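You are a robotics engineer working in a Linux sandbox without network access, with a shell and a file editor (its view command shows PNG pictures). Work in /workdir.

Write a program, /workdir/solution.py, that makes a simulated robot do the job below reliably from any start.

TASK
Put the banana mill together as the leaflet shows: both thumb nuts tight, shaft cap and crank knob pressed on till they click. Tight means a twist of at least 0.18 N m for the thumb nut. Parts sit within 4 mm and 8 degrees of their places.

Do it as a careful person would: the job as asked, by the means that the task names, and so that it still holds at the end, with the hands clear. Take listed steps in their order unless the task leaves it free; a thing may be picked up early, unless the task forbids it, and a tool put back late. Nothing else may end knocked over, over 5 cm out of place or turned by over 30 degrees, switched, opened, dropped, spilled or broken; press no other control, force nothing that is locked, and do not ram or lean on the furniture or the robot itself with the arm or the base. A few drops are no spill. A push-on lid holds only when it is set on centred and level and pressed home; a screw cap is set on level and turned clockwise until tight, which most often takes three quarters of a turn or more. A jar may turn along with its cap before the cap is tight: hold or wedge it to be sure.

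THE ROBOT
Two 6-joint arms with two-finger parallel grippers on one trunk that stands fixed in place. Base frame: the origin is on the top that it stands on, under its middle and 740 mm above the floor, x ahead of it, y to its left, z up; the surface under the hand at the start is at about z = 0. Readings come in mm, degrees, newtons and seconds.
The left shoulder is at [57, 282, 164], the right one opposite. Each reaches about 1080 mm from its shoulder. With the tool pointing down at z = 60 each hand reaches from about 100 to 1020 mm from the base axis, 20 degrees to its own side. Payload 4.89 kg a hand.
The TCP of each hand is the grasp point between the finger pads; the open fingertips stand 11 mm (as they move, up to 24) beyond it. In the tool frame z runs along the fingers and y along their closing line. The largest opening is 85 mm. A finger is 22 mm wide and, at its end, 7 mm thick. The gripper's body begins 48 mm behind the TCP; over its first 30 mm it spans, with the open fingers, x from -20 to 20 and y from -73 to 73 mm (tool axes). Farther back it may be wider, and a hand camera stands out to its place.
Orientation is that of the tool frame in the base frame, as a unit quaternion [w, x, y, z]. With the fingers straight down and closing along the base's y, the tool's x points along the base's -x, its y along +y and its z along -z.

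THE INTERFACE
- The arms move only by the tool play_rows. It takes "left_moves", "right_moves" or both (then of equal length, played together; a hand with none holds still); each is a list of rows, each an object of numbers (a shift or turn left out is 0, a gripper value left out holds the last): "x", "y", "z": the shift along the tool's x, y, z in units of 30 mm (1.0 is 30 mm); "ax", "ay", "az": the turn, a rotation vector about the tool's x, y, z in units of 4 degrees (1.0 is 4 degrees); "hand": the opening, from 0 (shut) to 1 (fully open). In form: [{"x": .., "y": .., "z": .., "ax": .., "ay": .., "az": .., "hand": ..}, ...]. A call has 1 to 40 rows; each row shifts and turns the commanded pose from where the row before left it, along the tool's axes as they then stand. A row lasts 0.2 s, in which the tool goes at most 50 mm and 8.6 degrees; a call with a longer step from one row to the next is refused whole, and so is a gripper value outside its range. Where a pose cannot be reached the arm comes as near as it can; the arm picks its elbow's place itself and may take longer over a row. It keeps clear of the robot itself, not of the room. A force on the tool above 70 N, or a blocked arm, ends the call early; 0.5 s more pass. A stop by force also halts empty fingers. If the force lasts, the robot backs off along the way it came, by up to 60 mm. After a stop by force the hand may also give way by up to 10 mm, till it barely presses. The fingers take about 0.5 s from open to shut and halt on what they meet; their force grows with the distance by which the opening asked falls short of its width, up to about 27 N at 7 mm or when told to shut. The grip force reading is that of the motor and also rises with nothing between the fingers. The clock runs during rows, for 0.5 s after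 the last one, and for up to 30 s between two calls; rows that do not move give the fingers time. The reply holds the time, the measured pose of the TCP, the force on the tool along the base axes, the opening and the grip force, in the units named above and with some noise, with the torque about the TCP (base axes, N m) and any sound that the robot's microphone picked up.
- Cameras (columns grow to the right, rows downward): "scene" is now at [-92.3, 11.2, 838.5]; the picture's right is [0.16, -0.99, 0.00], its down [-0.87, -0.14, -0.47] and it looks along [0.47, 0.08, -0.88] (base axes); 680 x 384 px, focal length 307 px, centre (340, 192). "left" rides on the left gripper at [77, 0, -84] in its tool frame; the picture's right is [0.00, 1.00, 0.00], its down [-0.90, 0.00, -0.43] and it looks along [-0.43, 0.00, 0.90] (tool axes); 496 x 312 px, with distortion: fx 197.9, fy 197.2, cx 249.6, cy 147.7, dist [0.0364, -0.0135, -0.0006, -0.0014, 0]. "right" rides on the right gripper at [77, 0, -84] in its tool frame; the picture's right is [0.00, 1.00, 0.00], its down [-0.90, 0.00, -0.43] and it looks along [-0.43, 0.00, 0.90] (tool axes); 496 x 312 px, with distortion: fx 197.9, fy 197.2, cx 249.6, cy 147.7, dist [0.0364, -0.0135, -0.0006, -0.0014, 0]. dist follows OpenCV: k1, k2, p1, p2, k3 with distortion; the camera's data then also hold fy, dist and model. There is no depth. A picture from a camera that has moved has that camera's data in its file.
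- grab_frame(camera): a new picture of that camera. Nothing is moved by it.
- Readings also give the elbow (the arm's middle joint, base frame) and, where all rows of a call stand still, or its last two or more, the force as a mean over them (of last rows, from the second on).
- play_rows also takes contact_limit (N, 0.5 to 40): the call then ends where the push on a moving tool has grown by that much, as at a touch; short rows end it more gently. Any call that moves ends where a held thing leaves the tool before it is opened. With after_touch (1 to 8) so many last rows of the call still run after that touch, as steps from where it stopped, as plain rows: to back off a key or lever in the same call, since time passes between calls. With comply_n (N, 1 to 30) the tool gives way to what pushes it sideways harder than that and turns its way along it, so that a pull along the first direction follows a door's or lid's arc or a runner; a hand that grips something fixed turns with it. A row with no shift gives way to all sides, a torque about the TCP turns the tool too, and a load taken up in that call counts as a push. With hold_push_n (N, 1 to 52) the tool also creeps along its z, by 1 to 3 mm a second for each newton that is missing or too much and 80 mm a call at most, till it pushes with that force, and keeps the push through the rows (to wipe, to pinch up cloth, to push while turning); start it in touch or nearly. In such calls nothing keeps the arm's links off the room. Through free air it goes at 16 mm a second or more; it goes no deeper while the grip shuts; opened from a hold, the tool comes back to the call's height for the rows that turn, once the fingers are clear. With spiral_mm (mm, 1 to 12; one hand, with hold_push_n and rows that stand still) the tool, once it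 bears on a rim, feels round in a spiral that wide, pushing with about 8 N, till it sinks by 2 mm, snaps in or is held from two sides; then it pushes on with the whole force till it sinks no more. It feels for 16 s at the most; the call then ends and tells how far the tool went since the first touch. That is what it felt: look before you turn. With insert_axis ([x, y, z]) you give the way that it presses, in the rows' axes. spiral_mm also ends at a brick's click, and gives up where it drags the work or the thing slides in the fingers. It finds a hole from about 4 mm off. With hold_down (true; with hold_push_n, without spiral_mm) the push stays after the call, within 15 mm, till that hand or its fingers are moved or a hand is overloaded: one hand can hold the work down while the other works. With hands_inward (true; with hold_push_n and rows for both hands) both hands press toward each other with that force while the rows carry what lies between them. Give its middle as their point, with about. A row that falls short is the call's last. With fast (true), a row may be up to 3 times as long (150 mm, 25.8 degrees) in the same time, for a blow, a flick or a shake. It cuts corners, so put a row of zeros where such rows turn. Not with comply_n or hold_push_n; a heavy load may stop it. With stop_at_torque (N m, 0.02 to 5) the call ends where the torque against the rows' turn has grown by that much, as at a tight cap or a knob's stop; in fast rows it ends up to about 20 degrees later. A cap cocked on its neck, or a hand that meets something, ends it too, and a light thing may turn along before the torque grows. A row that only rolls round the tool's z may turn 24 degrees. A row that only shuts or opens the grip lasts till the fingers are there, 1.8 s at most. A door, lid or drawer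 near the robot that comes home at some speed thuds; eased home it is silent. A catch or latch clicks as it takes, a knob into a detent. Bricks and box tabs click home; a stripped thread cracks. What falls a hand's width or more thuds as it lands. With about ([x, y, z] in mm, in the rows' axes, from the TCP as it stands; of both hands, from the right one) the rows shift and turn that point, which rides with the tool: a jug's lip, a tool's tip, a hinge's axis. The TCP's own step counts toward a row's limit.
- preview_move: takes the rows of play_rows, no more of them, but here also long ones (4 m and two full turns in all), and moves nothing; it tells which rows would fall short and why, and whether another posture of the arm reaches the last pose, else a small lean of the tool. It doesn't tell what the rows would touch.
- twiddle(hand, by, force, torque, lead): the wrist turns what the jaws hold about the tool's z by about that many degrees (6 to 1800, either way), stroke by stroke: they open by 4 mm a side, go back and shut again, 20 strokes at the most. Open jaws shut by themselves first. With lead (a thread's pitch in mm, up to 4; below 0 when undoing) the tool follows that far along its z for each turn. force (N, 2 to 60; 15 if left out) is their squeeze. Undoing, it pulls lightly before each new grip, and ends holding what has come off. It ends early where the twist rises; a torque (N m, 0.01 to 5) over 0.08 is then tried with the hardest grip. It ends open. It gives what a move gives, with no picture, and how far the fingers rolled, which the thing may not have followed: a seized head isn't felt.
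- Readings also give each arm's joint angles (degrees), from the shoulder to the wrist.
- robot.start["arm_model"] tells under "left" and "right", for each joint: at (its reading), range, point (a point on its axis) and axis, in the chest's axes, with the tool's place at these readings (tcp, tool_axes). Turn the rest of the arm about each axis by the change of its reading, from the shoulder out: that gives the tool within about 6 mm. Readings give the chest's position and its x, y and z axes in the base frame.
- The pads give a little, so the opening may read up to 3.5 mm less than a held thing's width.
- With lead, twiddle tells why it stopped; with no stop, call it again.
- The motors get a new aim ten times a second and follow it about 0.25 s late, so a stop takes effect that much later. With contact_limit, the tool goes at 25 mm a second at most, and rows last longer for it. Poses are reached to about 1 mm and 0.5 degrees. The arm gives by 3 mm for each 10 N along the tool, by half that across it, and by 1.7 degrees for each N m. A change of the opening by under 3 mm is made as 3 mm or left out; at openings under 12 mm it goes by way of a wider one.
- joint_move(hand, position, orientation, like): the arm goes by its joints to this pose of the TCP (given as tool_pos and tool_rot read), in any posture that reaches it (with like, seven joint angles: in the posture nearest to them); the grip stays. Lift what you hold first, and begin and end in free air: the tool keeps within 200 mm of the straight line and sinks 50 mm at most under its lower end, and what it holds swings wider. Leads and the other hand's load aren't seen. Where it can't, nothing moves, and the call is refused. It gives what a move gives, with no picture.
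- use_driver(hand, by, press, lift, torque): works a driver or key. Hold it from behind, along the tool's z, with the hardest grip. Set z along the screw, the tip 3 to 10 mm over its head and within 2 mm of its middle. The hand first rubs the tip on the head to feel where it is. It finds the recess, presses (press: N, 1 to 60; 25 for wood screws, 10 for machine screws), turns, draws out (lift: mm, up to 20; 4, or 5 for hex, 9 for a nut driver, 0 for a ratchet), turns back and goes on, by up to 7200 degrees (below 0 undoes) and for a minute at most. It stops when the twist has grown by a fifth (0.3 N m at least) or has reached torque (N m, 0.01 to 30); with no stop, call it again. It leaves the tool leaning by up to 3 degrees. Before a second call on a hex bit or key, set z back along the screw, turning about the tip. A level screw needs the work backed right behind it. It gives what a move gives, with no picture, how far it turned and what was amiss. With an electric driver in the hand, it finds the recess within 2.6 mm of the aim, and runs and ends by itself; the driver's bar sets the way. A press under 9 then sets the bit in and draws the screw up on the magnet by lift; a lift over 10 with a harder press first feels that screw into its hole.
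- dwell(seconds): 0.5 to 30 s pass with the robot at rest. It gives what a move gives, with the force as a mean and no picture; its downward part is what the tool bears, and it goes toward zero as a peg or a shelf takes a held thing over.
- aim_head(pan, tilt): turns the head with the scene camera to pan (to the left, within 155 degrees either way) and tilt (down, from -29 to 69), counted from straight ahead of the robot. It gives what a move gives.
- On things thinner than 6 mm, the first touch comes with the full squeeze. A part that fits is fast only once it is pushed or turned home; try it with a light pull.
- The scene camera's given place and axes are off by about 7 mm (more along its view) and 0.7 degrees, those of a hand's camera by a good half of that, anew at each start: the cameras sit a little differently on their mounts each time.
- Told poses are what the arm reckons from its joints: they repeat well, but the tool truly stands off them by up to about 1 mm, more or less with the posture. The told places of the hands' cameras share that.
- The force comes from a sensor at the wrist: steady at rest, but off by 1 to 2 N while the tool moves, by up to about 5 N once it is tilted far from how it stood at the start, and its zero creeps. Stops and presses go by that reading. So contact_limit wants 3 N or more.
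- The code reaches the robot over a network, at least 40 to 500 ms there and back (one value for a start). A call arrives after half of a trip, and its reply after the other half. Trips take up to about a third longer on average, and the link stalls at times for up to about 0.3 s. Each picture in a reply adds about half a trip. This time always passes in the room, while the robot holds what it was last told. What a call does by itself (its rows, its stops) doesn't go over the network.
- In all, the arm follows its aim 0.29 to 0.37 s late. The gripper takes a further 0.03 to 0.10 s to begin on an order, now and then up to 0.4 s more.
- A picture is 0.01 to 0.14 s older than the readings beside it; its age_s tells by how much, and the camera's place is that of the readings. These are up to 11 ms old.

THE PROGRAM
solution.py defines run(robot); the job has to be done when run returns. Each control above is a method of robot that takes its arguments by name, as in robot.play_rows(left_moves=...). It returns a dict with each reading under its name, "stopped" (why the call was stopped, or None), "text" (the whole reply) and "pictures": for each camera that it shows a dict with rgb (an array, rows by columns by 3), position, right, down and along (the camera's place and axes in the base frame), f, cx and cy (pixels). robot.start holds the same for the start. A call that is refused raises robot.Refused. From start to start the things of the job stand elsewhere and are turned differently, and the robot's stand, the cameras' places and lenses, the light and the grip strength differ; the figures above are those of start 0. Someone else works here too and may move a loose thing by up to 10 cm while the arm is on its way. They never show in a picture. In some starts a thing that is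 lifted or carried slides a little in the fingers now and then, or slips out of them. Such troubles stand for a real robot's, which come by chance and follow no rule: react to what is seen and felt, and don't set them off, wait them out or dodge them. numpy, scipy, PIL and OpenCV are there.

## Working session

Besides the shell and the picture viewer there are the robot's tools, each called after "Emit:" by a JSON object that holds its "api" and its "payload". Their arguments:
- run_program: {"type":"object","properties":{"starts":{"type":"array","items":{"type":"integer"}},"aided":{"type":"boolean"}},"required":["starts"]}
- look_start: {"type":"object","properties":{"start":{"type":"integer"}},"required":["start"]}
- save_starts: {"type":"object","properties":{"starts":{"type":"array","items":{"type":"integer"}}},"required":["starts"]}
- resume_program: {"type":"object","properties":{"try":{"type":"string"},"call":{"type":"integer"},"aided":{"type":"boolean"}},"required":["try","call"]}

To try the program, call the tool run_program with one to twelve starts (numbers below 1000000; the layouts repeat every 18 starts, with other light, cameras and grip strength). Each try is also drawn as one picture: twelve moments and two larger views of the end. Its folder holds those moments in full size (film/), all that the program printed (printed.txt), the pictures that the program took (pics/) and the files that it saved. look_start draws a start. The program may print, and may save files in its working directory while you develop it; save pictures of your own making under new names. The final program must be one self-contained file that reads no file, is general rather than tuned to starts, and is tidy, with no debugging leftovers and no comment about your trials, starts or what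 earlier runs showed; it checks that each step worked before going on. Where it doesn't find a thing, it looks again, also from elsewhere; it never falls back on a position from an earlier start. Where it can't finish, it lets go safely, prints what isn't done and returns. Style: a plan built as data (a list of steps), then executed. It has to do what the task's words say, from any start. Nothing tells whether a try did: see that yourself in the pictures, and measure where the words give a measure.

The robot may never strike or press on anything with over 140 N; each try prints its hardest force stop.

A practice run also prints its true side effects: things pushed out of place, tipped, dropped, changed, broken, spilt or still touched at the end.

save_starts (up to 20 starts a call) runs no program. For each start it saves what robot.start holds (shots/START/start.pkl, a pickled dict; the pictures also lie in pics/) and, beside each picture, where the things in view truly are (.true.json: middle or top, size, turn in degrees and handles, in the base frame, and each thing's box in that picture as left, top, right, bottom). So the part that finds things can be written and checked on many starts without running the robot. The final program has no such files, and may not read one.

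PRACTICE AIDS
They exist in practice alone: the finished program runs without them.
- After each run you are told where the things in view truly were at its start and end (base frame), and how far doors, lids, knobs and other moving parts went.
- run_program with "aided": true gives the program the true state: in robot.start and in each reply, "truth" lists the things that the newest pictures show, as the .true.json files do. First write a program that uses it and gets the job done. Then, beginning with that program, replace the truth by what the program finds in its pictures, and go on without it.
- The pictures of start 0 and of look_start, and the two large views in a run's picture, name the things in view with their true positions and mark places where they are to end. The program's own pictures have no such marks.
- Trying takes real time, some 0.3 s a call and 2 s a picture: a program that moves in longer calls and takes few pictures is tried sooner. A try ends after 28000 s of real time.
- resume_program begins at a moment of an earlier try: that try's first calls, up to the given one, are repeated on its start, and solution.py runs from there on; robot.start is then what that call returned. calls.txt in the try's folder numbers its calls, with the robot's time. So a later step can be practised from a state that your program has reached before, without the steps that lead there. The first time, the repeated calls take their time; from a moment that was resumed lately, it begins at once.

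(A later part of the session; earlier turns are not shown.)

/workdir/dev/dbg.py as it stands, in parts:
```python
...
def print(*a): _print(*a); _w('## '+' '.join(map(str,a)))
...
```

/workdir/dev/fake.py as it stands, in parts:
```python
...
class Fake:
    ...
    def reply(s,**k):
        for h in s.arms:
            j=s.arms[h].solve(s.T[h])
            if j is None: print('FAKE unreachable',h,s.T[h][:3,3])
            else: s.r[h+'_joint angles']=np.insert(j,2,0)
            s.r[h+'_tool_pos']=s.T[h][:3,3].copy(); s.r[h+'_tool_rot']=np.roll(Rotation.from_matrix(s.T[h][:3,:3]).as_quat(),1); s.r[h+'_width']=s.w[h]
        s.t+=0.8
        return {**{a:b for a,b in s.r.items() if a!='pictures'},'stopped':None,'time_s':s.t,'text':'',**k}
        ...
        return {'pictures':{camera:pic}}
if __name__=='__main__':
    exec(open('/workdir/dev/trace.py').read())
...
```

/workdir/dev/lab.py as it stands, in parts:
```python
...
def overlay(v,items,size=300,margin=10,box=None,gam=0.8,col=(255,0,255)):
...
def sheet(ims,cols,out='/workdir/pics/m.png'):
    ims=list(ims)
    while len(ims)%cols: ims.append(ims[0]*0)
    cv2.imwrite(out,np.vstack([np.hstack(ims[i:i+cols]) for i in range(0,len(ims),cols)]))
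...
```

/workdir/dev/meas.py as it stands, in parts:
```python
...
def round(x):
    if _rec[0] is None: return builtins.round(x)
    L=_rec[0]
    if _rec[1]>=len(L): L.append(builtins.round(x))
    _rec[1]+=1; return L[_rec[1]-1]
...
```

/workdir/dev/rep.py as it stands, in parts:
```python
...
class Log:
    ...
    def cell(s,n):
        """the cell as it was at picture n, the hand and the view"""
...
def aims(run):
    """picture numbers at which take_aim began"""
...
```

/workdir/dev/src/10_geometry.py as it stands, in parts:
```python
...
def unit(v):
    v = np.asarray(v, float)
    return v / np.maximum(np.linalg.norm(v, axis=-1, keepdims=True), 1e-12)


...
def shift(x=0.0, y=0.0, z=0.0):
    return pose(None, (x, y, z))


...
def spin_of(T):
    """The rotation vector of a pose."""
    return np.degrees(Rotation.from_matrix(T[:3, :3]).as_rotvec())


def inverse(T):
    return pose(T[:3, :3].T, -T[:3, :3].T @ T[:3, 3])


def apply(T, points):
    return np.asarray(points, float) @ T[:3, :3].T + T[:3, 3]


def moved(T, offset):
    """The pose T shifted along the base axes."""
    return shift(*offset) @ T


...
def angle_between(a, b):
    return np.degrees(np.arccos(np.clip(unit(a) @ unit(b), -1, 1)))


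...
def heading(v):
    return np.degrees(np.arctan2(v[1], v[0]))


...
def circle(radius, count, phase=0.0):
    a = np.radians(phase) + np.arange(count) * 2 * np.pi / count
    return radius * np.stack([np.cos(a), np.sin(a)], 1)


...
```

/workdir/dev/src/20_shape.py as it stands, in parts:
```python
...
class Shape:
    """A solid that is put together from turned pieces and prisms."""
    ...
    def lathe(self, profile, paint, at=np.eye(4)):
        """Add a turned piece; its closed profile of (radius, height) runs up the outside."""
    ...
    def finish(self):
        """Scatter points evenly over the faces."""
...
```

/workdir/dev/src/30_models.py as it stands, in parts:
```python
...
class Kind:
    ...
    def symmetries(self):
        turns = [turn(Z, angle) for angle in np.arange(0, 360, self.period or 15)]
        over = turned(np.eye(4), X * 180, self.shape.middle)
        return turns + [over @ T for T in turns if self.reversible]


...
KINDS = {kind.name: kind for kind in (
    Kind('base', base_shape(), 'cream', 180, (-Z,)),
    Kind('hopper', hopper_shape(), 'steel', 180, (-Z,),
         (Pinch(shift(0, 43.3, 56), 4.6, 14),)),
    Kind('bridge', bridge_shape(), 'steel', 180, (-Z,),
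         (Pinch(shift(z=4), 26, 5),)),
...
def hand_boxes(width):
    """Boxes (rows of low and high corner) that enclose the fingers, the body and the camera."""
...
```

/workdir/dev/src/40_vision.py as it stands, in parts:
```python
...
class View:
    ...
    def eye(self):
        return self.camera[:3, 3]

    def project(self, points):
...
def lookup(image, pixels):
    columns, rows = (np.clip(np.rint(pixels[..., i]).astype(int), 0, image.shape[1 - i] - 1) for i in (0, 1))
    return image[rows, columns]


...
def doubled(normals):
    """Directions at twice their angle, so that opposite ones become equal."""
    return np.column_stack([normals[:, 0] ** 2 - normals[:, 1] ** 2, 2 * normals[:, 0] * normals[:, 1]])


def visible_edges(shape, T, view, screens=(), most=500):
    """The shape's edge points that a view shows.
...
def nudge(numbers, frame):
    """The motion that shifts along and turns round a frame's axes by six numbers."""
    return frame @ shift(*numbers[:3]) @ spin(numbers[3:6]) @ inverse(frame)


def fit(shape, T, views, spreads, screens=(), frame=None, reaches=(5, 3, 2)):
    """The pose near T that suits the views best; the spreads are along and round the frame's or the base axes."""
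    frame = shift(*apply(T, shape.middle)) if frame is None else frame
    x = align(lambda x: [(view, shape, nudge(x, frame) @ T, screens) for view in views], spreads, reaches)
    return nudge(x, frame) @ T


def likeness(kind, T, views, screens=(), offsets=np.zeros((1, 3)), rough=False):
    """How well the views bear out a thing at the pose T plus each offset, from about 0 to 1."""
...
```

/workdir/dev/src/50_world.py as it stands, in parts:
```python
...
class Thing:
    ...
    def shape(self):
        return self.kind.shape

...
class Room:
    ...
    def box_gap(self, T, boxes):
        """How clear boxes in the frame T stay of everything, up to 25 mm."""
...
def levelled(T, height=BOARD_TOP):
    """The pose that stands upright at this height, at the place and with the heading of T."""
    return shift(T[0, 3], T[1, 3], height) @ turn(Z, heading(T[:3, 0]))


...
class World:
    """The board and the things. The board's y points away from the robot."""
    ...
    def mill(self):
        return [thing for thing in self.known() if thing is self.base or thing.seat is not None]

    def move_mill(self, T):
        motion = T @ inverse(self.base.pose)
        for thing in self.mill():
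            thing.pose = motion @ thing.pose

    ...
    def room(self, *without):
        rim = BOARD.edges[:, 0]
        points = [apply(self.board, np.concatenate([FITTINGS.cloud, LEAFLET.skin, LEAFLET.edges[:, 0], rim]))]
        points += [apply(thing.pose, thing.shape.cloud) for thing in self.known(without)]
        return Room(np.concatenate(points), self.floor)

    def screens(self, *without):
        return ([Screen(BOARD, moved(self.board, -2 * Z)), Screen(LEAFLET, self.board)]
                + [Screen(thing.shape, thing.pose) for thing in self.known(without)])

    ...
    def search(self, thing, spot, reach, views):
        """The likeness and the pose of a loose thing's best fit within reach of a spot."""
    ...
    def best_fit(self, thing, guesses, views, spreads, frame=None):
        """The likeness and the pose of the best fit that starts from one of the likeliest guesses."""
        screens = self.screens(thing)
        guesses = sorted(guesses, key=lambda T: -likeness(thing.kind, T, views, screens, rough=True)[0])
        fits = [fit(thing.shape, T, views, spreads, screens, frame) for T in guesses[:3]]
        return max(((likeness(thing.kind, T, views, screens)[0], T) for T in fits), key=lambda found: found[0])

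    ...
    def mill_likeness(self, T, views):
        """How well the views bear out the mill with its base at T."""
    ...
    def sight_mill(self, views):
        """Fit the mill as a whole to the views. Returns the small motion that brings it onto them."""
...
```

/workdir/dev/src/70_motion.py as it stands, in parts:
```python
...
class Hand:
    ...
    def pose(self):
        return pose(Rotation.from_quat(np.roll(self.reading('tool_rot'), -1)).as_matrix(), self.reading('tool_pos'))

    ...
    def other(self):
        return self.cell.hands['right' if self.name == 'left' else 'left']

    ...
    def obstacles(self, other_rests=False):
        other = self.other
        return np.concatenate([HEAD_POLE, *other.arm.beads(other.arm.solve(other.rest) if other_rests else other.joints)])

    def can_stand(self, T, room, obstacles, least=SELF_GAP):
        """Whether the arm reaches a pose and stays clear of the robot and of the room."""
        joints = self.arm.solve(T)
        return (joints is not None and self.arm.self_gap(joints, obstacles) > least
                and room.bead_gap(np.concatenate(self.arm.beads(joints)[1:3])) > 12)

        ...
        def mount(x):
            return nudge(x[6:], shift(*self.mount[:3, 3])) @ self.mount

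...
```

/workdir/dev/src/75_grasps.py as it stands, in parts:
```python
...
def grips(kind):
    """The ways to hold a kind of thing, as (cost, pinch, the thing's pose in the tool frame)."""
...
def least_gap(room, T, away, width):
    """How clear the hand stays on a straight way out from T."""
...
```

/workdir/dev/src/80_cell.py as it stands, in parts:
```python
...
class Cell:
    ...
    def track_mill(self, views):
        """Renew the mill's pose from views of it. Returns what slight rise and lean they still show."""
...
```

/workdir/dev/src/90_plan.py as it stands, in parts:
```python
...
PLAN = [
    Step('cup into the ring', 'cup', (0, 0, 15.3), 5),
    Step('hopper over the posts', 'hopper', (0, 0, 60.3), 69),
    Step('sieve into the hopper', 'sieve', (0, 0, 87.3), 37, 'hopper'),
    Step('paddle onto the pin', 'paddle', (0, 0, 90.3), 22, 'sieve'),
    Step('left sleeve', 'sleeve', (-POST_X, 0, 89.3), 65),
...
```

```bash
cd /workdir/dev; export OMP_NUM_THREADS=1 OPENBLAS_NUM_THREADS=1; cat > v3.py <<'EOF'
exec(open('rep.py').read())
ims=[]
for run in ['016_start5','016_start10','016_start12','016_start0']:
  L=Log(run)
  for n,more in aims(run):
    for m in more:
      c,H,v=L.cell(m); W=c.world; t=H.other.load
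      s=W.sight_mill([v]); print(run,m,t.kind.name,(apply(s,t.middle)-t.middle).round(1),spin_of(s).round(1))
      ims.append(overlay(v,[(t.shape,t.pose,W.screens(t))],330,45))
sheet(ims,4)
EOF
python v3.py
```

```text
016_start5 336 cap [2.  0.4 0.2] [-0.2  0.1 -0.3]
016_start10 146 paddle [-1.1 -1.  -0.3] [ 0.  -0.2  0.2]
016_start10 349 crank [ 0.2  1.1 -0.4] [ 0.1 -0.1  0.1]
016_start12 183 sleeve [-0.1  1.6  0.2] [-0.  -0.1  0. ]
016_start12 387 knob [0.5 0.5 0. ] [0.6 0.1 0.3]
016_start0 285 nut [-1.7  0.9  0.6] [-0.1 -0.3  0.1]
016_start0 345 nut [-1.2 -0.   0.7] [-0.1 -0.3 -0.5]
```

View /workdir/pics/m.png

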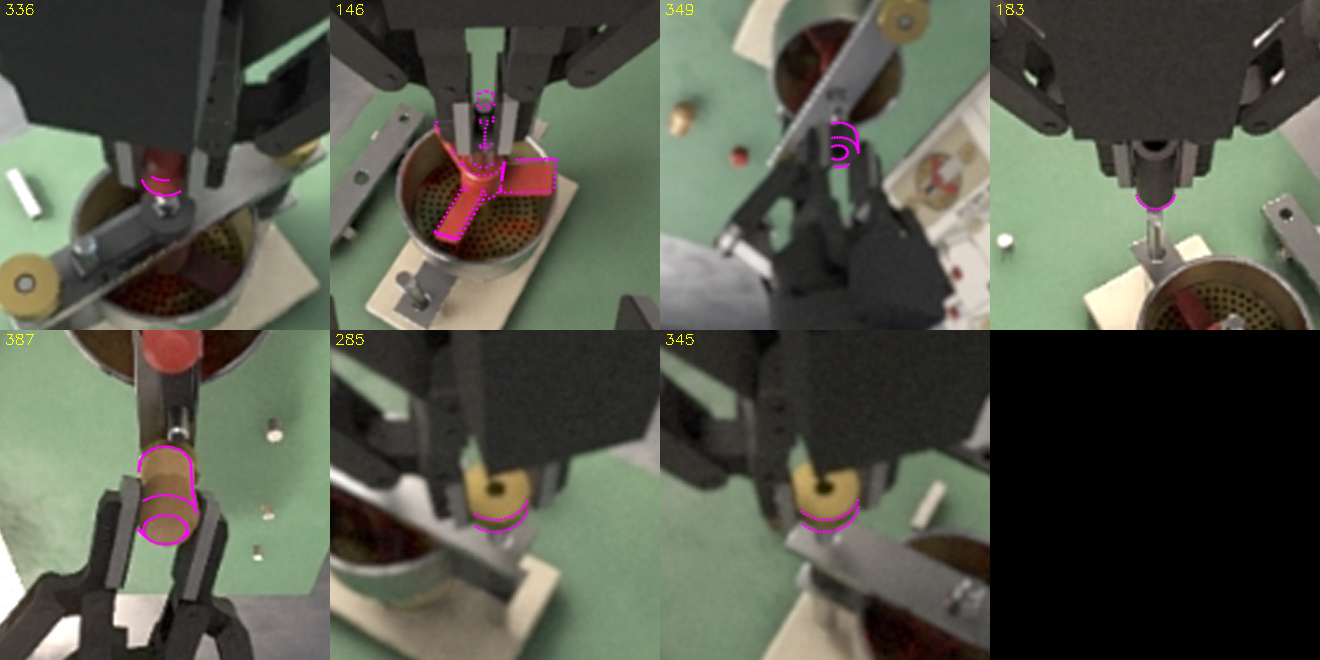

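```bash
cd /workdir/dev; export OMP_NUM_THREADS=1 OPENBLAS_NUM_THREADS=1; cat > v4.py <<'EOF'
exec(open('rep.py').read())
def chamfer():
    KINDS['nut'].shape=Shape().lathe([(3.9, 0), (8.6, 0), (8.6, 4.3), (13.2, 4.8), (13.2, 14), (12.4, 14.8), (3.9, 14.8)], 'brass').finish()
if len(sys.argv)>2: chamfer()
res={}
for run in ['016_start5','016_start10','016_start12','016_start0']:
  L=Log(run)
  for n,more in aims(run):
    c,H,v=L.cell(n); W=c.world; t=H.load; nom=t.pose.copy(); scr=W.screens(t)
    if t.kind.name=='paddle' and run.endswith('10'): continue
    y=H.pose[:3,1]; z=unit(-Z+y*y[2]); frame=pose(np.column_stack([np.cross(y,z),y,z]),(t.pose@H.pinch.frame)[:3,3])
    for dz,tilt in ((0,0),(4,0),(3,5),(6,-7)):
        t.pose=nudge((0,0,-dz,0,tilt,0),frame)@nom
        G=[nudge((0,0,a,0,b,0),frame)@t.pose for a,b in itertools.product((0,3,6),(-8,0,8))]
        sx=float(sys.argv[1])
        sc,T=W.best_fit(t,G,[v],(sx,0.4,2,0.4,2.5,1),frame)
        s0=likeness(t.kind,t.pose,[v],scr)[0]
        e=frame[:3,:3].T@(T[:3,3]-nom[:3,3]); a=frame[:3,:3].T@spin_of(T@inverse(nom))
        res.setdefault((t.kind.name,dz),[]).append((*e,a[1],sc-s0))
for k in KINDS:
    if (k,0) in res: print(k.ljust(6),' | '.join('x%4.1f±%.1f z%4.1f±%.1f a%4.1f±%.1f g%.2f'%(*np.array([np.mean(r:=np.array(res[k,d]),0),np.std(r,0)]).T[[0,2,3]].ravel(),(r[:,4].max() if d==0 else r[:,4].min())) for d in (0,4,3,6)))
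EOF
python v4.py 0.5 > o1.txt & python v4.py 0.15 > o2.txt; wait; cat o1.txt; echo; cat o2.txt
```

```text
hopper x-0.2±0.1 z 0.3±0.6 a 0.2±0.3 g0.21 | x-0.3±0.1 z-0.0±0.8 a 0.1±0.2 g0.32 | x-0.2±0.1 z 0.4±0.9 a 0.3±0.3 g0.49 | x-0.3±0.1 z 0.1±0.7 a 0.1±0.2 g0.61
bridge x-0.1±0.6 z 0.8±0.6 a-0.8±0.6 g0.18 | x-0.1±0.5 z 1.0±1.1 a-0.3±0.2 g0.31 | x-0.1±0.5 z 0.6±0.5 a-0.9±0.8 g0.36 | x-0.2±0.6 z 0.1±0.9 a-2.7±1.4 g0.06
cup    x-0.7±1.1 z 1.1±1.0 a 0.1±2.1 g0.03 | x-0.8±0.7 z 1.4±0.4 a 0.2±2.2 g0.11 | x 0.5±0.7 z-0.3±1.3 a 1.4±1.3 g0.13 | x-0.4±0.9 z 0.8±1.1 a 1.0±1.3 g0.21
sieve  x 0.0±0.2 z 0.7±0.7 a 1.0±1.3 g0.04 | x 0.0±0.2 z 1.0±0.9 a 1.8±1.3 g0.10 | x 0.0±0.1 z 0.2±0.3 a 0.5±0.3 g0.10 | x-0.1±0.1 z 0.3±0.3 a 0.4±0.2 g0.29
paddle x-0.1±0.5 z-0.4±0.7 a-0.0±0.4 g0.07 | x 0.2±0.4 z-1.0±0.3 a-0.1±0.4 g0.10 | x 0.2±0.3 z-1.0±0.2 a-0.2±0.5 g0.29 | x 0.8±0.9 z-1.9±2.2 a 1.3±1.0 g0.58
sleeve x-0.6±0.2 z 0.0±0.5 a-1.1±0.5 g0.12 | x-0.2±0.2 z-0.1±0.7 a-0.5±0.7 g0.16 | x-0.2±0.3 z-0.4±0.5 a-0.9±0.6 g0.16 | x-0.7±0.2 z 0.2±0.8 a-1.0±0.7 g0.26
crank  x-0.7±0.4 z 0.5±0.6 a-0.7±0.7 g0.08 | x-0.4±0.3 z 0.2±0.5 a-0.4±0.8 g0.17 | x-0.3±0.3 z-0.0±0.5 a-0.3±0.4 g0.12 | x-1.0±0.4 z 0.9±0.6 a-0.8±0.5 g0.20
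knob   x-0.0±0.9 z-0.0±0.3 a 0.2±2.2 g0.07 | x-0.2±0.6 z-0.1±0.4 a 0.2±2.2 g0.31 | x-0.0±0.8 z 0.0±0.3 a-0.5±2.4 g0.25 | x-2.0±1.6 z-0.5±0.5 a-5.0±4.9 g0.28
nut    x-0.3±0.6 z-0.0±0.7 a-1.1±3.3 g0.10 | x 0.1±0.3 z-0.0±0.9 a 0.8±3.5 g0.30 | x 0.4±0.3 z-0.2±0.7 a 2.4±3.5 g0.16 | x-0.5±0.2 z 0.2±0.9 a-1.7±2.3 g0.47
cap    x-0.2±0.5 z 0.4±0.2 a-0.9±3.5 g0.02 | x 0.2±0.2 z 0.4±0.3 a 2.9±3.1 g0.37 | x 0.2±0.2 z-0.0±0.2 a-1.1±0.9 g0.25 | x-0.6±0.2 z 1.1±0.4 a-0.3±3.3 g0.54

hopper x-0.2±0.1 z 0.1±0.8 a 0.2±0.3 g0.22 | x-0.2±0.1 z-0.2±0.9 a 0.1±0.2 g0.32 | x 0.7±1.4 z 0.2±0.9 a 0.9±1.2 g0.30 | x-0.3±0.1 z 0.3±1.1 a 0.3±0.4 g0.60
bridge x-0.2±0.1 z 1.1±1.2 a-0.3±0.2 g0.20 | x-0.2±0.1 z 1.1±1.2 a-0.2±0.2 g0.30 | x 0.0±0.5 z 0.3±0.9 a-1.7±1.5 g0.35 | x-0.5±0.2 z 0.0±1.0 a-3.2±0.7 g0.06
cup    x 0.2±1.0 z-0.2±0.8 a 0.3±2.0 g0.02 | x 0.2±0.7 z-0.2±0.5 a 0.3±2.0 g0.11 | x 0.8±0.3 z-1.1±0.4 a 1.1±0.9 g0.14 | x 0.1±0.4 z 0.1±0.3 a 1.3±0.8 g0.21
sieve  x-0.0±0.1 z 0.4±0.4 a 0.2±0.4 g0.02 | x 0.0±0.2 z 1.0±0.9 a 1.7±1.3 g0.11 | x 0.0±0.1 z 0.4±0.4 a 0.4±0.4 g0.09 | x-0.2±0.2 z 0.9±0.5 a 0.9±0.9 g0.29
paddle x-0.1±0.4 z-0.5±0.5 a-0.0±0.4 g0.07 | x 0.0±0.3 z-0.7±0.4 a-0.0±0.4 g0.10 | x 0.2±0.4 z-1.0±0.3 a-0.2±0.5 g0.29 | x-0.3±0.4 z 0.2±0.4 a 0.5±0.4 g0.57
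sleeve x-0.6±0.2 z 0.0±0.6 a-1.2±0.4 g0.12 | x-0.2±0.3 z-0.2±0.8 a-0.5±0.7 g0.18 | x-0.1±0.3 z-0.5±0.5 a-0.9±0.6 g0.17 | x-0.8±0.2 z 0.3±0.9 a-1.0±0.7 g0.28
crank  x-0.1±0.1 z-0.2±0.2 a-0.4±0.7 g0.07 | x-0.0±0.2 z-0.2±0.4 a-0.1±0.7 g0.16 | x 0.3±0.1 z-0.7±0.2 a 0.1±0.5 g0.12 | x-0.5±0.6 z 0.3±0.9 a-0.8±0.7 g0.20
knob   x-0.1±0.9 z 0.1±0.2 a-0.1±2.1 g0.07 | x-0.2±0.8 z 0.1±0.3 a-0.3±2.9 g0.31 | x 0.0±0.8 z 0.3±0.6 a-0.6±2.3 g0.24 | x-2.0±1.6 z-0.4±0.6 a-5.7±4.8 g0.30
nut    x-0.3±0.5 z-0.1±0.8 a-1.6±3.0 g0.10 | x 0.1±0.2 z 0.0±1.1 a 1.3±3.6 g0.31 | x 0.3±0.2 z-0.0±0.8 a 2.4±3.5 g0.17 | x-0.5±0.1 z 0.2±1.1 a-1.7±2.3 g0.48
cap    x-0.1±0.5 z 0.4±0.2 a-0.9±3.5 g0.02 | x 0.1±0.1 z 0.4±0.3 a 0.8±0.6 g0.36 | x 0.3±0.2 z-0.0±0.3 a-0.2±2.2 g0.24 | x-0.7±0.1 z 1.2±0.5 a-0.3±3.3 g0.54
```

```bash
cd /workdir/dev; export OMP_NUM_THREADS=1 OPENBLAS_NUM_THREADS=1; cat >> rep.py <<'EOF'
def checks(run):
    out=[]; pics=[]
    for l in open(f'/workdir/runs/{run}/trace.txt'):
        m=re.search(r'@(\d+) pic',l)
        if m: pics.append(int(m.group(1)))
        if l.startswith(' mill_likeness'): first=pics[-1]
        if l.startswith('seated?'): out.append([p for p in pics if p>=first])
    return out
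EOF
cat > v5.py <<'EOF'
exec(open('rep.py').read())
def support(shape,T,views,screens):
    tot=0; ln=0
    for v in views:
        p,nr,o,l=visible_edges(shape,T,v,screens)
        if len(p)==0: continue
        px=v.project(apply(T,p)); w=l*np.where(o,1,0.5)*lookup(v.mask,px)
        tot+=((lookup(v.contours,px)*doubled(nr)).sum(1)*w).sum(); ln+=w.sum()
    return tot/(ln+25*len(views))
steps=[]
for s in PLAN: steps+=[(s,s.proud)]+([(s,0)] if s.finish else [])
for run in sys.argv[1:]:
  L=Log(run); prev=None
  for (st,proud),ns in zip(steps,checks(run)):
    c,H,v=L.cell(ns[-1]); W=c.world; V=[L.cell(n)[2] for n in ns]
    t=min([t for t in W.mill() if t.kind.name==st.kind],key=lambda t:np.linalg.norm(t.seat[:3,3]-st.seat))
    lean=c.track_mill(V)
    def prep(V,lean):
      for v in V:
        v.camera=inverse(lean)@v.camera; v.mask=np.ones(v.image.shape[:2],np.float32)
        for o in W.mill():
            if o is not t:
                for p in v.project(apply(o.pose,visible_edges(o.shape,o.pose,v,W.screens(o,t),2000)[0])): cv2.circle(v.mask,tuple(p.round().astype(int)),2,0,-1)
    prep(V,lean); P=moved(W.base.pose@t.seat,proud*Z); scr=W.screens(t)
    def prof(V,rises):
        F=[fit(t.shape,moved(P,r*Z),V,(0.7,0.7,0.7,0.3,0.3,2),scr,reaches=(3,2)) for r in rises]
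        return np.array([support(t.shape,T,V,scr) for T in F]),F
    rises=np.array([0,-6,6,9,12,16,20,24,28,32,36,40,46,52,60])
    s1,F1=prof(V[:1],rises); s3,F=prof(V,rises)
    ab=''
    if prev is not None and (proud or not st.finish): prep(prev,np.eye(4)); ab='absent %.2f/%.2f'%(prof(prev[:1],[0])[0][0],prof(prev,[0])[0][0])
    z=fit(t.shape,P,V,(1,1,3,0.3,0.3,3),scr,reaches=(4,2))
    print(run[-2:],st.kind.ljust(6),proud,'1v %.2f alt %.2f@%d'%(s1[0],s1[1:].max(),rises[1+s1[1:].argmax()]),'| 3v %.2f alt %.2f@%d'%(s3[0],s3[1:].max(),rises[1+s3[1:].argmax()]),'dz %.1f'%(z[2,3]-P[2,3]),ab); prev=V
EOF
python v5.py 016_start5 016_start10 > o1.txt & python v5.py 016_start12 016_start0 > o2.txt; wait; cat o1.txt o2.txt | sort -k2,3 -s
```

```text
12 bridge 0.0 1v 0.03 alt 0.77@46 | 3v 0.51 alt 0.51@6 dz 0.8 absent 0.01/-0.00
t0 bridge 0.0 1v 0.13 alt 0.66@46 | 3v 0.49 alt 0.49@-6 dz -0.4 absent 0.05/0.04
12 cap    0 1v 0.02 alt 0.32@24 | 3v 0.43 alt 0.40@6 dz 0.6 
t0 cap    0 1v 0.04 alt 0.23@24 | 3v 0.41 alt 0.41@6 dz 0.8 
12 cap    2 1v 0.03 alt 0.33@24 | 3v 0.42 alt 0.26@6 dz -1.0 absent 0.17/0.04
t0 cap    2 1v 0.03 alt 0.24@20 | 3v 0.37 alt 0.15@6 dz -0.3 absent 0.01/-0.01
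12 crank  0.0 1v 0.10 alt 0.50@36 | 3v 0.23 alt 0.20@6 dz -0.4 absent 0.00/0.05
t0 crank  0.0 1v -0.08 alt 0.50@40 | 3v 0.19 alt 0.14@40 dz 0.5 absent -0.01/0.03
t5 cup    0.0 1v 0.08 alt 0.59@16 | 3v 0.44 alt 0.45@6 dz -0.0 
12 cup    0.0 1v 0.10 alt 0.63@16 | 3v 0.45 alt 0.47@6 dz 0.3 
t0 cup    0.0 1v 0.07 alt 0.48@60 | 3v 0.40 alt 0.39@6 dz 0.9 
t5 hopper 0.0 1v 0.01 alt 0.14@32 | 3v 0.37 alt 0.35@6 dz 0.2 absent 0.04/0.02
12 hopper 0.0 1v 0.00 alt 0.11@36 | 3v 0.44 alt 0.42@6 dz 0.5 absent 0.05/0.03
t0 hopper 0.0 1v -0.03 alt 0.14@32 | 3v 0.37 alt 0.36@-6 dz 0.2 absent -0.04/0.01
12 knob   0 1v 0.06 alt 0.52@28 | 3v 0.39 alt 0.36@6 dz 0.8 
t0 knob   0 1v -0.02 alt 0.38@60 | 3v 0.38 alt 0.38@6 dz 1.7 
12 knob   2 1v 0.08 alt 0.52@28 | 3v 0.32 alt 0.27@-6 dz -1.5 absent -0.05/-0.02
t0 knob   2 1v 0.03 alt 0.38@60 | 3v 0.34 alt 0.18@6 dz 0.3 absent 0.01/-0.00
12 nut    0 1v -0.07 alt 0.49@28 | 3v 0.22 alt 0.27@9 dz -0.6 
12 nut    0 1v -0.10 alt 0.50@28 | 3v 0.22 alt 0.27@6 dz -1.1 
t0 nut    0 1v 0.03 alt 0.35@28 | 3v 0.27 alt 0.31@9 dz 0.1 
t0 nut    0 1v 0.00 alt 0.42@24 | 3v 0.22 alt 0.24@6 dz -0.8 
12 nut    8 1v 0.00 alt 0.49@20 | 3v 0.34 alt 0.14@6 dz -0.7 absent 0.09/0.04
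12 nut    8 1v -0.00 alt 0.52@20 | 3v 0.36 alt 0.35@-6 dz -1.3 absent -0.06/-0.02
t0 nut    8 1v 0.00 alt 0.38@20 | 3v 0.38 alt 0.19@6 dz -0.6 absent 0.15/0.04
t0 nut    8 1v 0.00 alt 0.43@16 | 3v 0.29 alt 0.14@20 dz -0.6 absent -0.05/0.03
t5 paddle 0.0 1v 0.02 alt 0.35@46 | 3v 0.21 alt 0.20@-6 dz -0.0 absent 0.09/-0.00
12 paddle 0.0 1v 0.06 alt 0.46@36 | 3v 0.24 alt 0.21@-6 dz -0.1 absent 0.09/-0.01
t0 paddle 0.0 1v 0.12 alt 0.49@36 | 3v 0.23 alt 0.21@-6 dz -0.2 absent 0.09/-0.01
t5 sieve  0.0 1v 0.13 alt 0.37@52 | 3v 0.29 alt 0.31@28 dz -0.6 absent -0.00/0.02
12 sieve  0.0 1v 0.06 alt 0.60@52 | 3v 0.25 alt 0.14@52 dz -0.7 absent -0.03/0.06
t0 sieve  0.0 1v 0.05 alt 0.42@52 | 3v 0.20 alt 0.24@28 dz -0.2 absent 0.10/0.10
t5 sleeve 0.0 1v -0.00 alt 0.11@60 | 3v 0.37 alt 0.27@-6 dz -0.5 absent 0.01/-0.01
t5 sleeve 0.0 1v 0.01 alt 0.19@60 | 3v 0.43 alt 0.34@-6 dz -0.2 absent -0.06/-0.00
12 sleeve 0.0 1v 0.01 alt 0.14@60 | 3v 0.25 alt 0.22@-6 dz 0.3 absent 0.03/0.01
12 sleeve 0.0 1v 0.02 alt 0.13@60 | 3v 0.37 alt 0.32@-6 dz 0.2 absent 0.02/-0.04
t0 sleeve 0.0 1v -0.00 alt 0.13@60 | 3v 0.29 alt 0.27@-6 dz 0.5 absent -0.01/-0.00
t0 sleeve 0.0 1v -0.02 alt 0.10@60 | 3v 0.39 alt 0.30@-6 dz 0.0 absent 0.00/-0.04Traceback (most recent call last):
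  File "/workdir/dev/v5.py", line 17, in <module>
    lean=c.track_mill(V)
  File "/workdir/dev/src/80_cell.py", line 132, in track_mill
    raise Trouble('the mill is not to be made out')
Trouble: the mill is not to be made out
```

```bash
cd /workdir/dev; export OMP_NUM_THREADS=1 OPENBLAS_NUM_THREADS=1; python - <<'EOF'
s=open('rep.py').read()
i=s.index('def checks'); s=s[:i]+s[i:].replace("l.startswith(' mill_likeness')","l.startswith('mill_likeness')"); open('rep.py','w').write(s)
s=open('v5.py').read()
s=s.replace("(0.7,0.7,0.7,0.3,0.3,2)","(0.5,0.5,0.15,0.2,0.2,1.5)").replace("rises=np.array([0,-6,6,9,","rises=np.array([0,-6,5,8,")
s=s.replace("    lean=c.track_mill(V)\n","    lean=W.sight_mill(V); ml=W.mill_likeness(lean@W.base.pose,V); seen=lean@W.base.pose; W.move_mill(levelled(seen)); lean=seen@inverse(W.base.pose)\n")
s=s.replace("print(run[-2:],st.kind.ljust(6),proud,'1v %.2f alt %.2f@%d'%(s1[0],s1[1:].max(),rises[1+s1[1:].argmax()]),'| 3v %.2f alt %.2f@%d'%(s3[0],s3[1:].max(),rises[1+s3[1:].argmax()]),'dz %.1f'%(z[2,3]-P[2,3]),ab)","print(st.kind.ljust(6),int(proud),'%.2f/%.2f@%d'%(s1[0],s1[1:].max(),rises[1+s1[1:].argmax()]),'%.2f/%.2f@%d'%(s3[0],s3[1:].max(),rises[1+s3[1:].argmax()]),'dz%.1f'%(z[2,3]-P[2,3]),ab[7:].split('/')[-1],'m%.2f'%ml)")
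open('v5.py','w').write(s)
EOF
python v5.py 016_start5 016_start10 > o1.txt & python v5.py 016_start12 016_start0 > o2.txt; wait; cat o1.txt o2.txt | sort -k1,2 -s | awk '{k=$1" "$2; $1="";$2=""; if(k!=p){printf "\n%s:",k;p=k} printf " |%s",$0}'
```

```text
bridge 0: |  0.66/0.69@-6 0.66/0.55@5 dz-1.6 0.03 m0.42 |  0.79/0.75@-6 0.67/0.47@5 dz0.1 -0.01 m0.57 |  0.81/0.75@5 0.66/0.45@5 dz0.9 0.00 m0.55 |  0.79/0.74@-6 0.64/0.47@5 dz-0.4 0.04 m0.52
cap 0: |  0.49/0.54@5 0.50/0.22@5 dz0.3 m0.44 |  0.47/0.51@5 0.49/0.15@5 dz0.4 m0.48 |  0.51/0.57@5 0.48/0.19@5 dz0.3 m0.46 |  0.45/0.48@8 0.51/0.21@-6 dz0.2 m0.44
cap 2: |  0.49/0.47@5 0.49/0.19@-6 dz-0.9 -0.04 m0.38 |  0.55/0.47@5 0.54/0.21@5 dz-0.7 -0.00 m0.49 |  0.56/0.57@5 0.54/0.23@5 dz-1.0 0.00 m0.46 |  0.34/0.37@5 0.49/0.16@5 dz-0.3 -0.03 m0.47
crank 0: |  0.49/0.45@5 0.40/0.20@8 dz0.4 0.05 m0.52 |  0.28/0.28@-6 0.32/0.17@5 dz1.0 0.04 m0.51 |  0.30/0.28@5 0.29/0.24@5 dz-0.4 0.05 m0.50 |  0.44/0.33@-6 0.27/0.15@-6 dz0.6 0.04 m0.47
cup 0: |  0.54/0.54@-6 0.57/0.52@5 dz0.7 m0.64 |  0.61/0.64@-6 0.63/0.58@5 dz0.2 m0.73 |  0.64/0.61@-6 0.61/0.53@5 dz0.5 m0.70 |  0.47/0.36@-6 0.50/0.44@5 dz0.9 m0.59
hopper 0: |  0.52/0.48@5 0.49/0.34@5 dz0.1 0.01 m0.54 |  0.56/0.52@5 0.53/0.39@5 dz-0.1 0.02 m0.60 |  0.61/0.49@-6 0.61/0.39@5 dz0.5 0.02 m0.63 |  0.58/0.51@-6 0.50/0.34@-6 dz0.1 0.02 m0.58
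knob 0: |  0.43/0.49@8 0.45/0.25@5 dz1.5 m0.49 |  0.54/0.53@5 0.52/0.33@5 dz1.2 m0.54 |  0.46/0.54@8 0.50/0.27@5 dz1.1 m0.50 |  0.42/0.44@5 0.49/0.22@5 dz0.8 m0.46
knob 2: |  0.35/0.21@-6 0.55/0.29@5 dz0.2 0.02 m0.53 |  0.57/0.34@5 0.59/0.17@5 dz-0.2 0.01 m0.51 |  0.29/0.13@-6 0.50/0.28@-6 dz-1.3 0.00 m0.52 |  0.38/0.14@-6 0.48/0.15@-6 dz0.2 -0.01 m0.46
nut 0: |  0.43/0.32@-6 0.45/0.19@5 dz-0.1 m0.48 |  0.52/0.47@5 0.50/0.16@5 dz-0.5 m0.49 |  0.43/0.38@5 0.52/0.19@8 dz-0.2 m0.52 |  0.36/0.33@5 0.45/0.21@8 dz-0.3 m0.53 |  0.38/0.31@5 0.45/0.22@8 dz-0.5 m0.49 |  0.38/0.31@5 0.45/0.20@-6 dz-0.6 m0.56 |  0.43/0.34@-6 0.54/0.22@5 dz-0.2 m0.49 |  0.36/0.31@5 0.42/0.20@8 dz-0.4 m0.51
nut 8: |  0.49/0.42@-6 0.54/0.19@-6 dz-0.6 -0.03 m0.45 |  0.53/0.52@5 0.60/0.22@5 dz-0.8 0.02 m0.49 |  0.45/0.44@5 0.41/0.17@-6 dz-1.0 -0.01 m0.55 |  0.52/0.47@-6 0.53/0.19@8 dz-0.8 -0.06 m0.61 |  0.49/0.44@-6 0.46/0.20@5 dz-0.6 0.05 m0.52 |  0.44/0.43@-6 0.50/0.23@-6 dz-1.2 -0.05 m0.60 |  0.40/0.45@5 0.56/0.22@8 dz-0.6 0.02 m0.52 |  0.48/0.47@5 0.43/0.22@-6 dz-0.6 -0.05 m0.57
paddle 0: |  0.31/0.31@-6 0.29/0.20@-6 dz0.0 -0.03 m0.47 |  0.33/0.34@5 0.29/0.21@-6 dz0.1 -0.03 m0.52 |  0.36/0.36@5 0.33/0.23@-6 dz0.2 -0.03 m0.52 |  0.28/0.31@-6 0.28/0.20@-6 dz0.3 -0.03 m0.46
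sieve 0: |  0.26/0.51@32 0.31/0.36@32 dz-0.6 0.04 m0.59 |  0.32/0.44@32 0.30/0.30@32 dz-0.2 -0.02 m0.57 |  0.33/0.20@5 0.31/0.12@5 dz-0.6 0.08 m0.65 |  0.22/0.45@32 0.23/0.26@32 dz-0.2 0.09 m0.49
sleeve 0: |  0.27/0.22@5 0.40/0.31@-6 dz-0.4 -0.01 m0.60 |  0.29/0.38@-6 0.51/0.43@-6 dz-0.3 -0.03 m0.53 |  0.34/0.29@-6 0.41/0.38@-6 dz-0.6 -0.03 m0.53 |  0.31/0.31@-6 0.46/0.36@-6 dz0.1 0.04 m0.55 |  0.41/0.37@-6 0.32/0.26@-6 dz0.2 0.01 m0.53 |  0.27/0.30@-6 0.50/0.41@-6 dz0.2 -0.05 m0.47 |  0.33/0.25@8 0.36/0.33@-6 dz0.5 -0.00 m0.45 |  0.36/0.36@5 0.49/0.38@-6 dz0.0 -0.03 m0.54
```

```bash
cd /workdir/dev; export OMP_NUM_THREADS=1 OPENBLAS_NUM_THREADS=1; cat > p1.py <<'EOF'
exec(open('fake.py').read().split("if __name__")[0])
def setup(n,upto=0):
    F=Fake(n); F.n=n; c=Cell(F)
    for h,H in c.hands.items(): F.T[h]=H.rest
    c.readings.update(F.reply())
    for H in c.hands.values(): H.aim=H.pose; H.mount=F.mount[H.name]
    W=c.world=World(F.board,[(0,0)]+[h.arm.foot[:2] for h in c.hands.values()]); c.explored=True
    left=list(F.th)
    for t in W.things:
        e=next(e for e in left if e[0] is t.kind); left=[x for x in left if x is not e]; t.pose=e[1].copy(); t.true=e
    for st in PLAN[:upto]:
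        t=next(t for t in W.things if t.kind.name==st.kind and t.seat is None); t.seat=shift(*st.seat); t.pose=W.base.pose@t.seat; t.true[1]=t.pose.copy()
    return F,c,W
if __name__=='__main__':
    F,c,W=setup(8,11); t=[t for t in W.things if t.kind.name=='knob'][0]; room=W.room(t)
    print(inverse(W.base.pose)@t.pose)
    H=c.hands['right']; obs=H.obstacles(True); R=[]
    for cost,p,g in grips(t.kind):
        for S in t.kind.symmetries():
            T=t.pose@S@inverse(g); tilt=angle_between(T[:3,2],-Z)
            if tilt<62:
                b=hand_boxes(p.width+8); R.append((room.box_gap(T,b),least_gap(room,T,Z,p.width),least_gap(room,T,-T[:3,2],p.width+8),tilt,heading(T[:3,2]),cost,np.argmin([room.box_gap(T,b[i:i+1]) for i in range(len(b))]),*[all(h.can_stand(U,room,h.obstacles(True)) for U in (T, T @ shift(z=-90), moved(T, 110 * Z))) for h in c.hands.values()]))
    R=np.array(R); print(R[np.argsort(-R[:,:3].min(1))][:8])
EOF
python p1.py
```

```text
[[  0.06  -0.05   1.   -58.03]
 [  0.     1.     0.05 -77.99]
 [ -1.     0.     0.06   9.6 ]
 [  0.     0.     0.     1.  ]]
[[  0.28  -0.05   0.28  48.54 -86.9    4.2    1.     0.     0.  ]
 [  0.28  -0.05   0.28  48.54 -86.9    7.95   1.     0.     0.  ]
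 [  0.28  -0.05   0.28  48.54 -86.9   12.95   1.     0.     0.  ]
 [  0.28  -0.05   0.28  48.54 -86.9    7.95   5.     0.     0.  ]
 [  0.28  -0.05   0.28  48.54 -86.9    4.2    5.     0.     0.  ]
 [  0.28  -0.05   0.28  48.54 -86.9   12.95   5.     0.     0.  ]
 [ -0.4   -0.24  -0.4   33.54 -86.88   5.85   0.     1.     1.  ]
 [ -0.4   -0.24  -0.4   33.54 -86.88  10.85   0.     1.     1.  ]]
```

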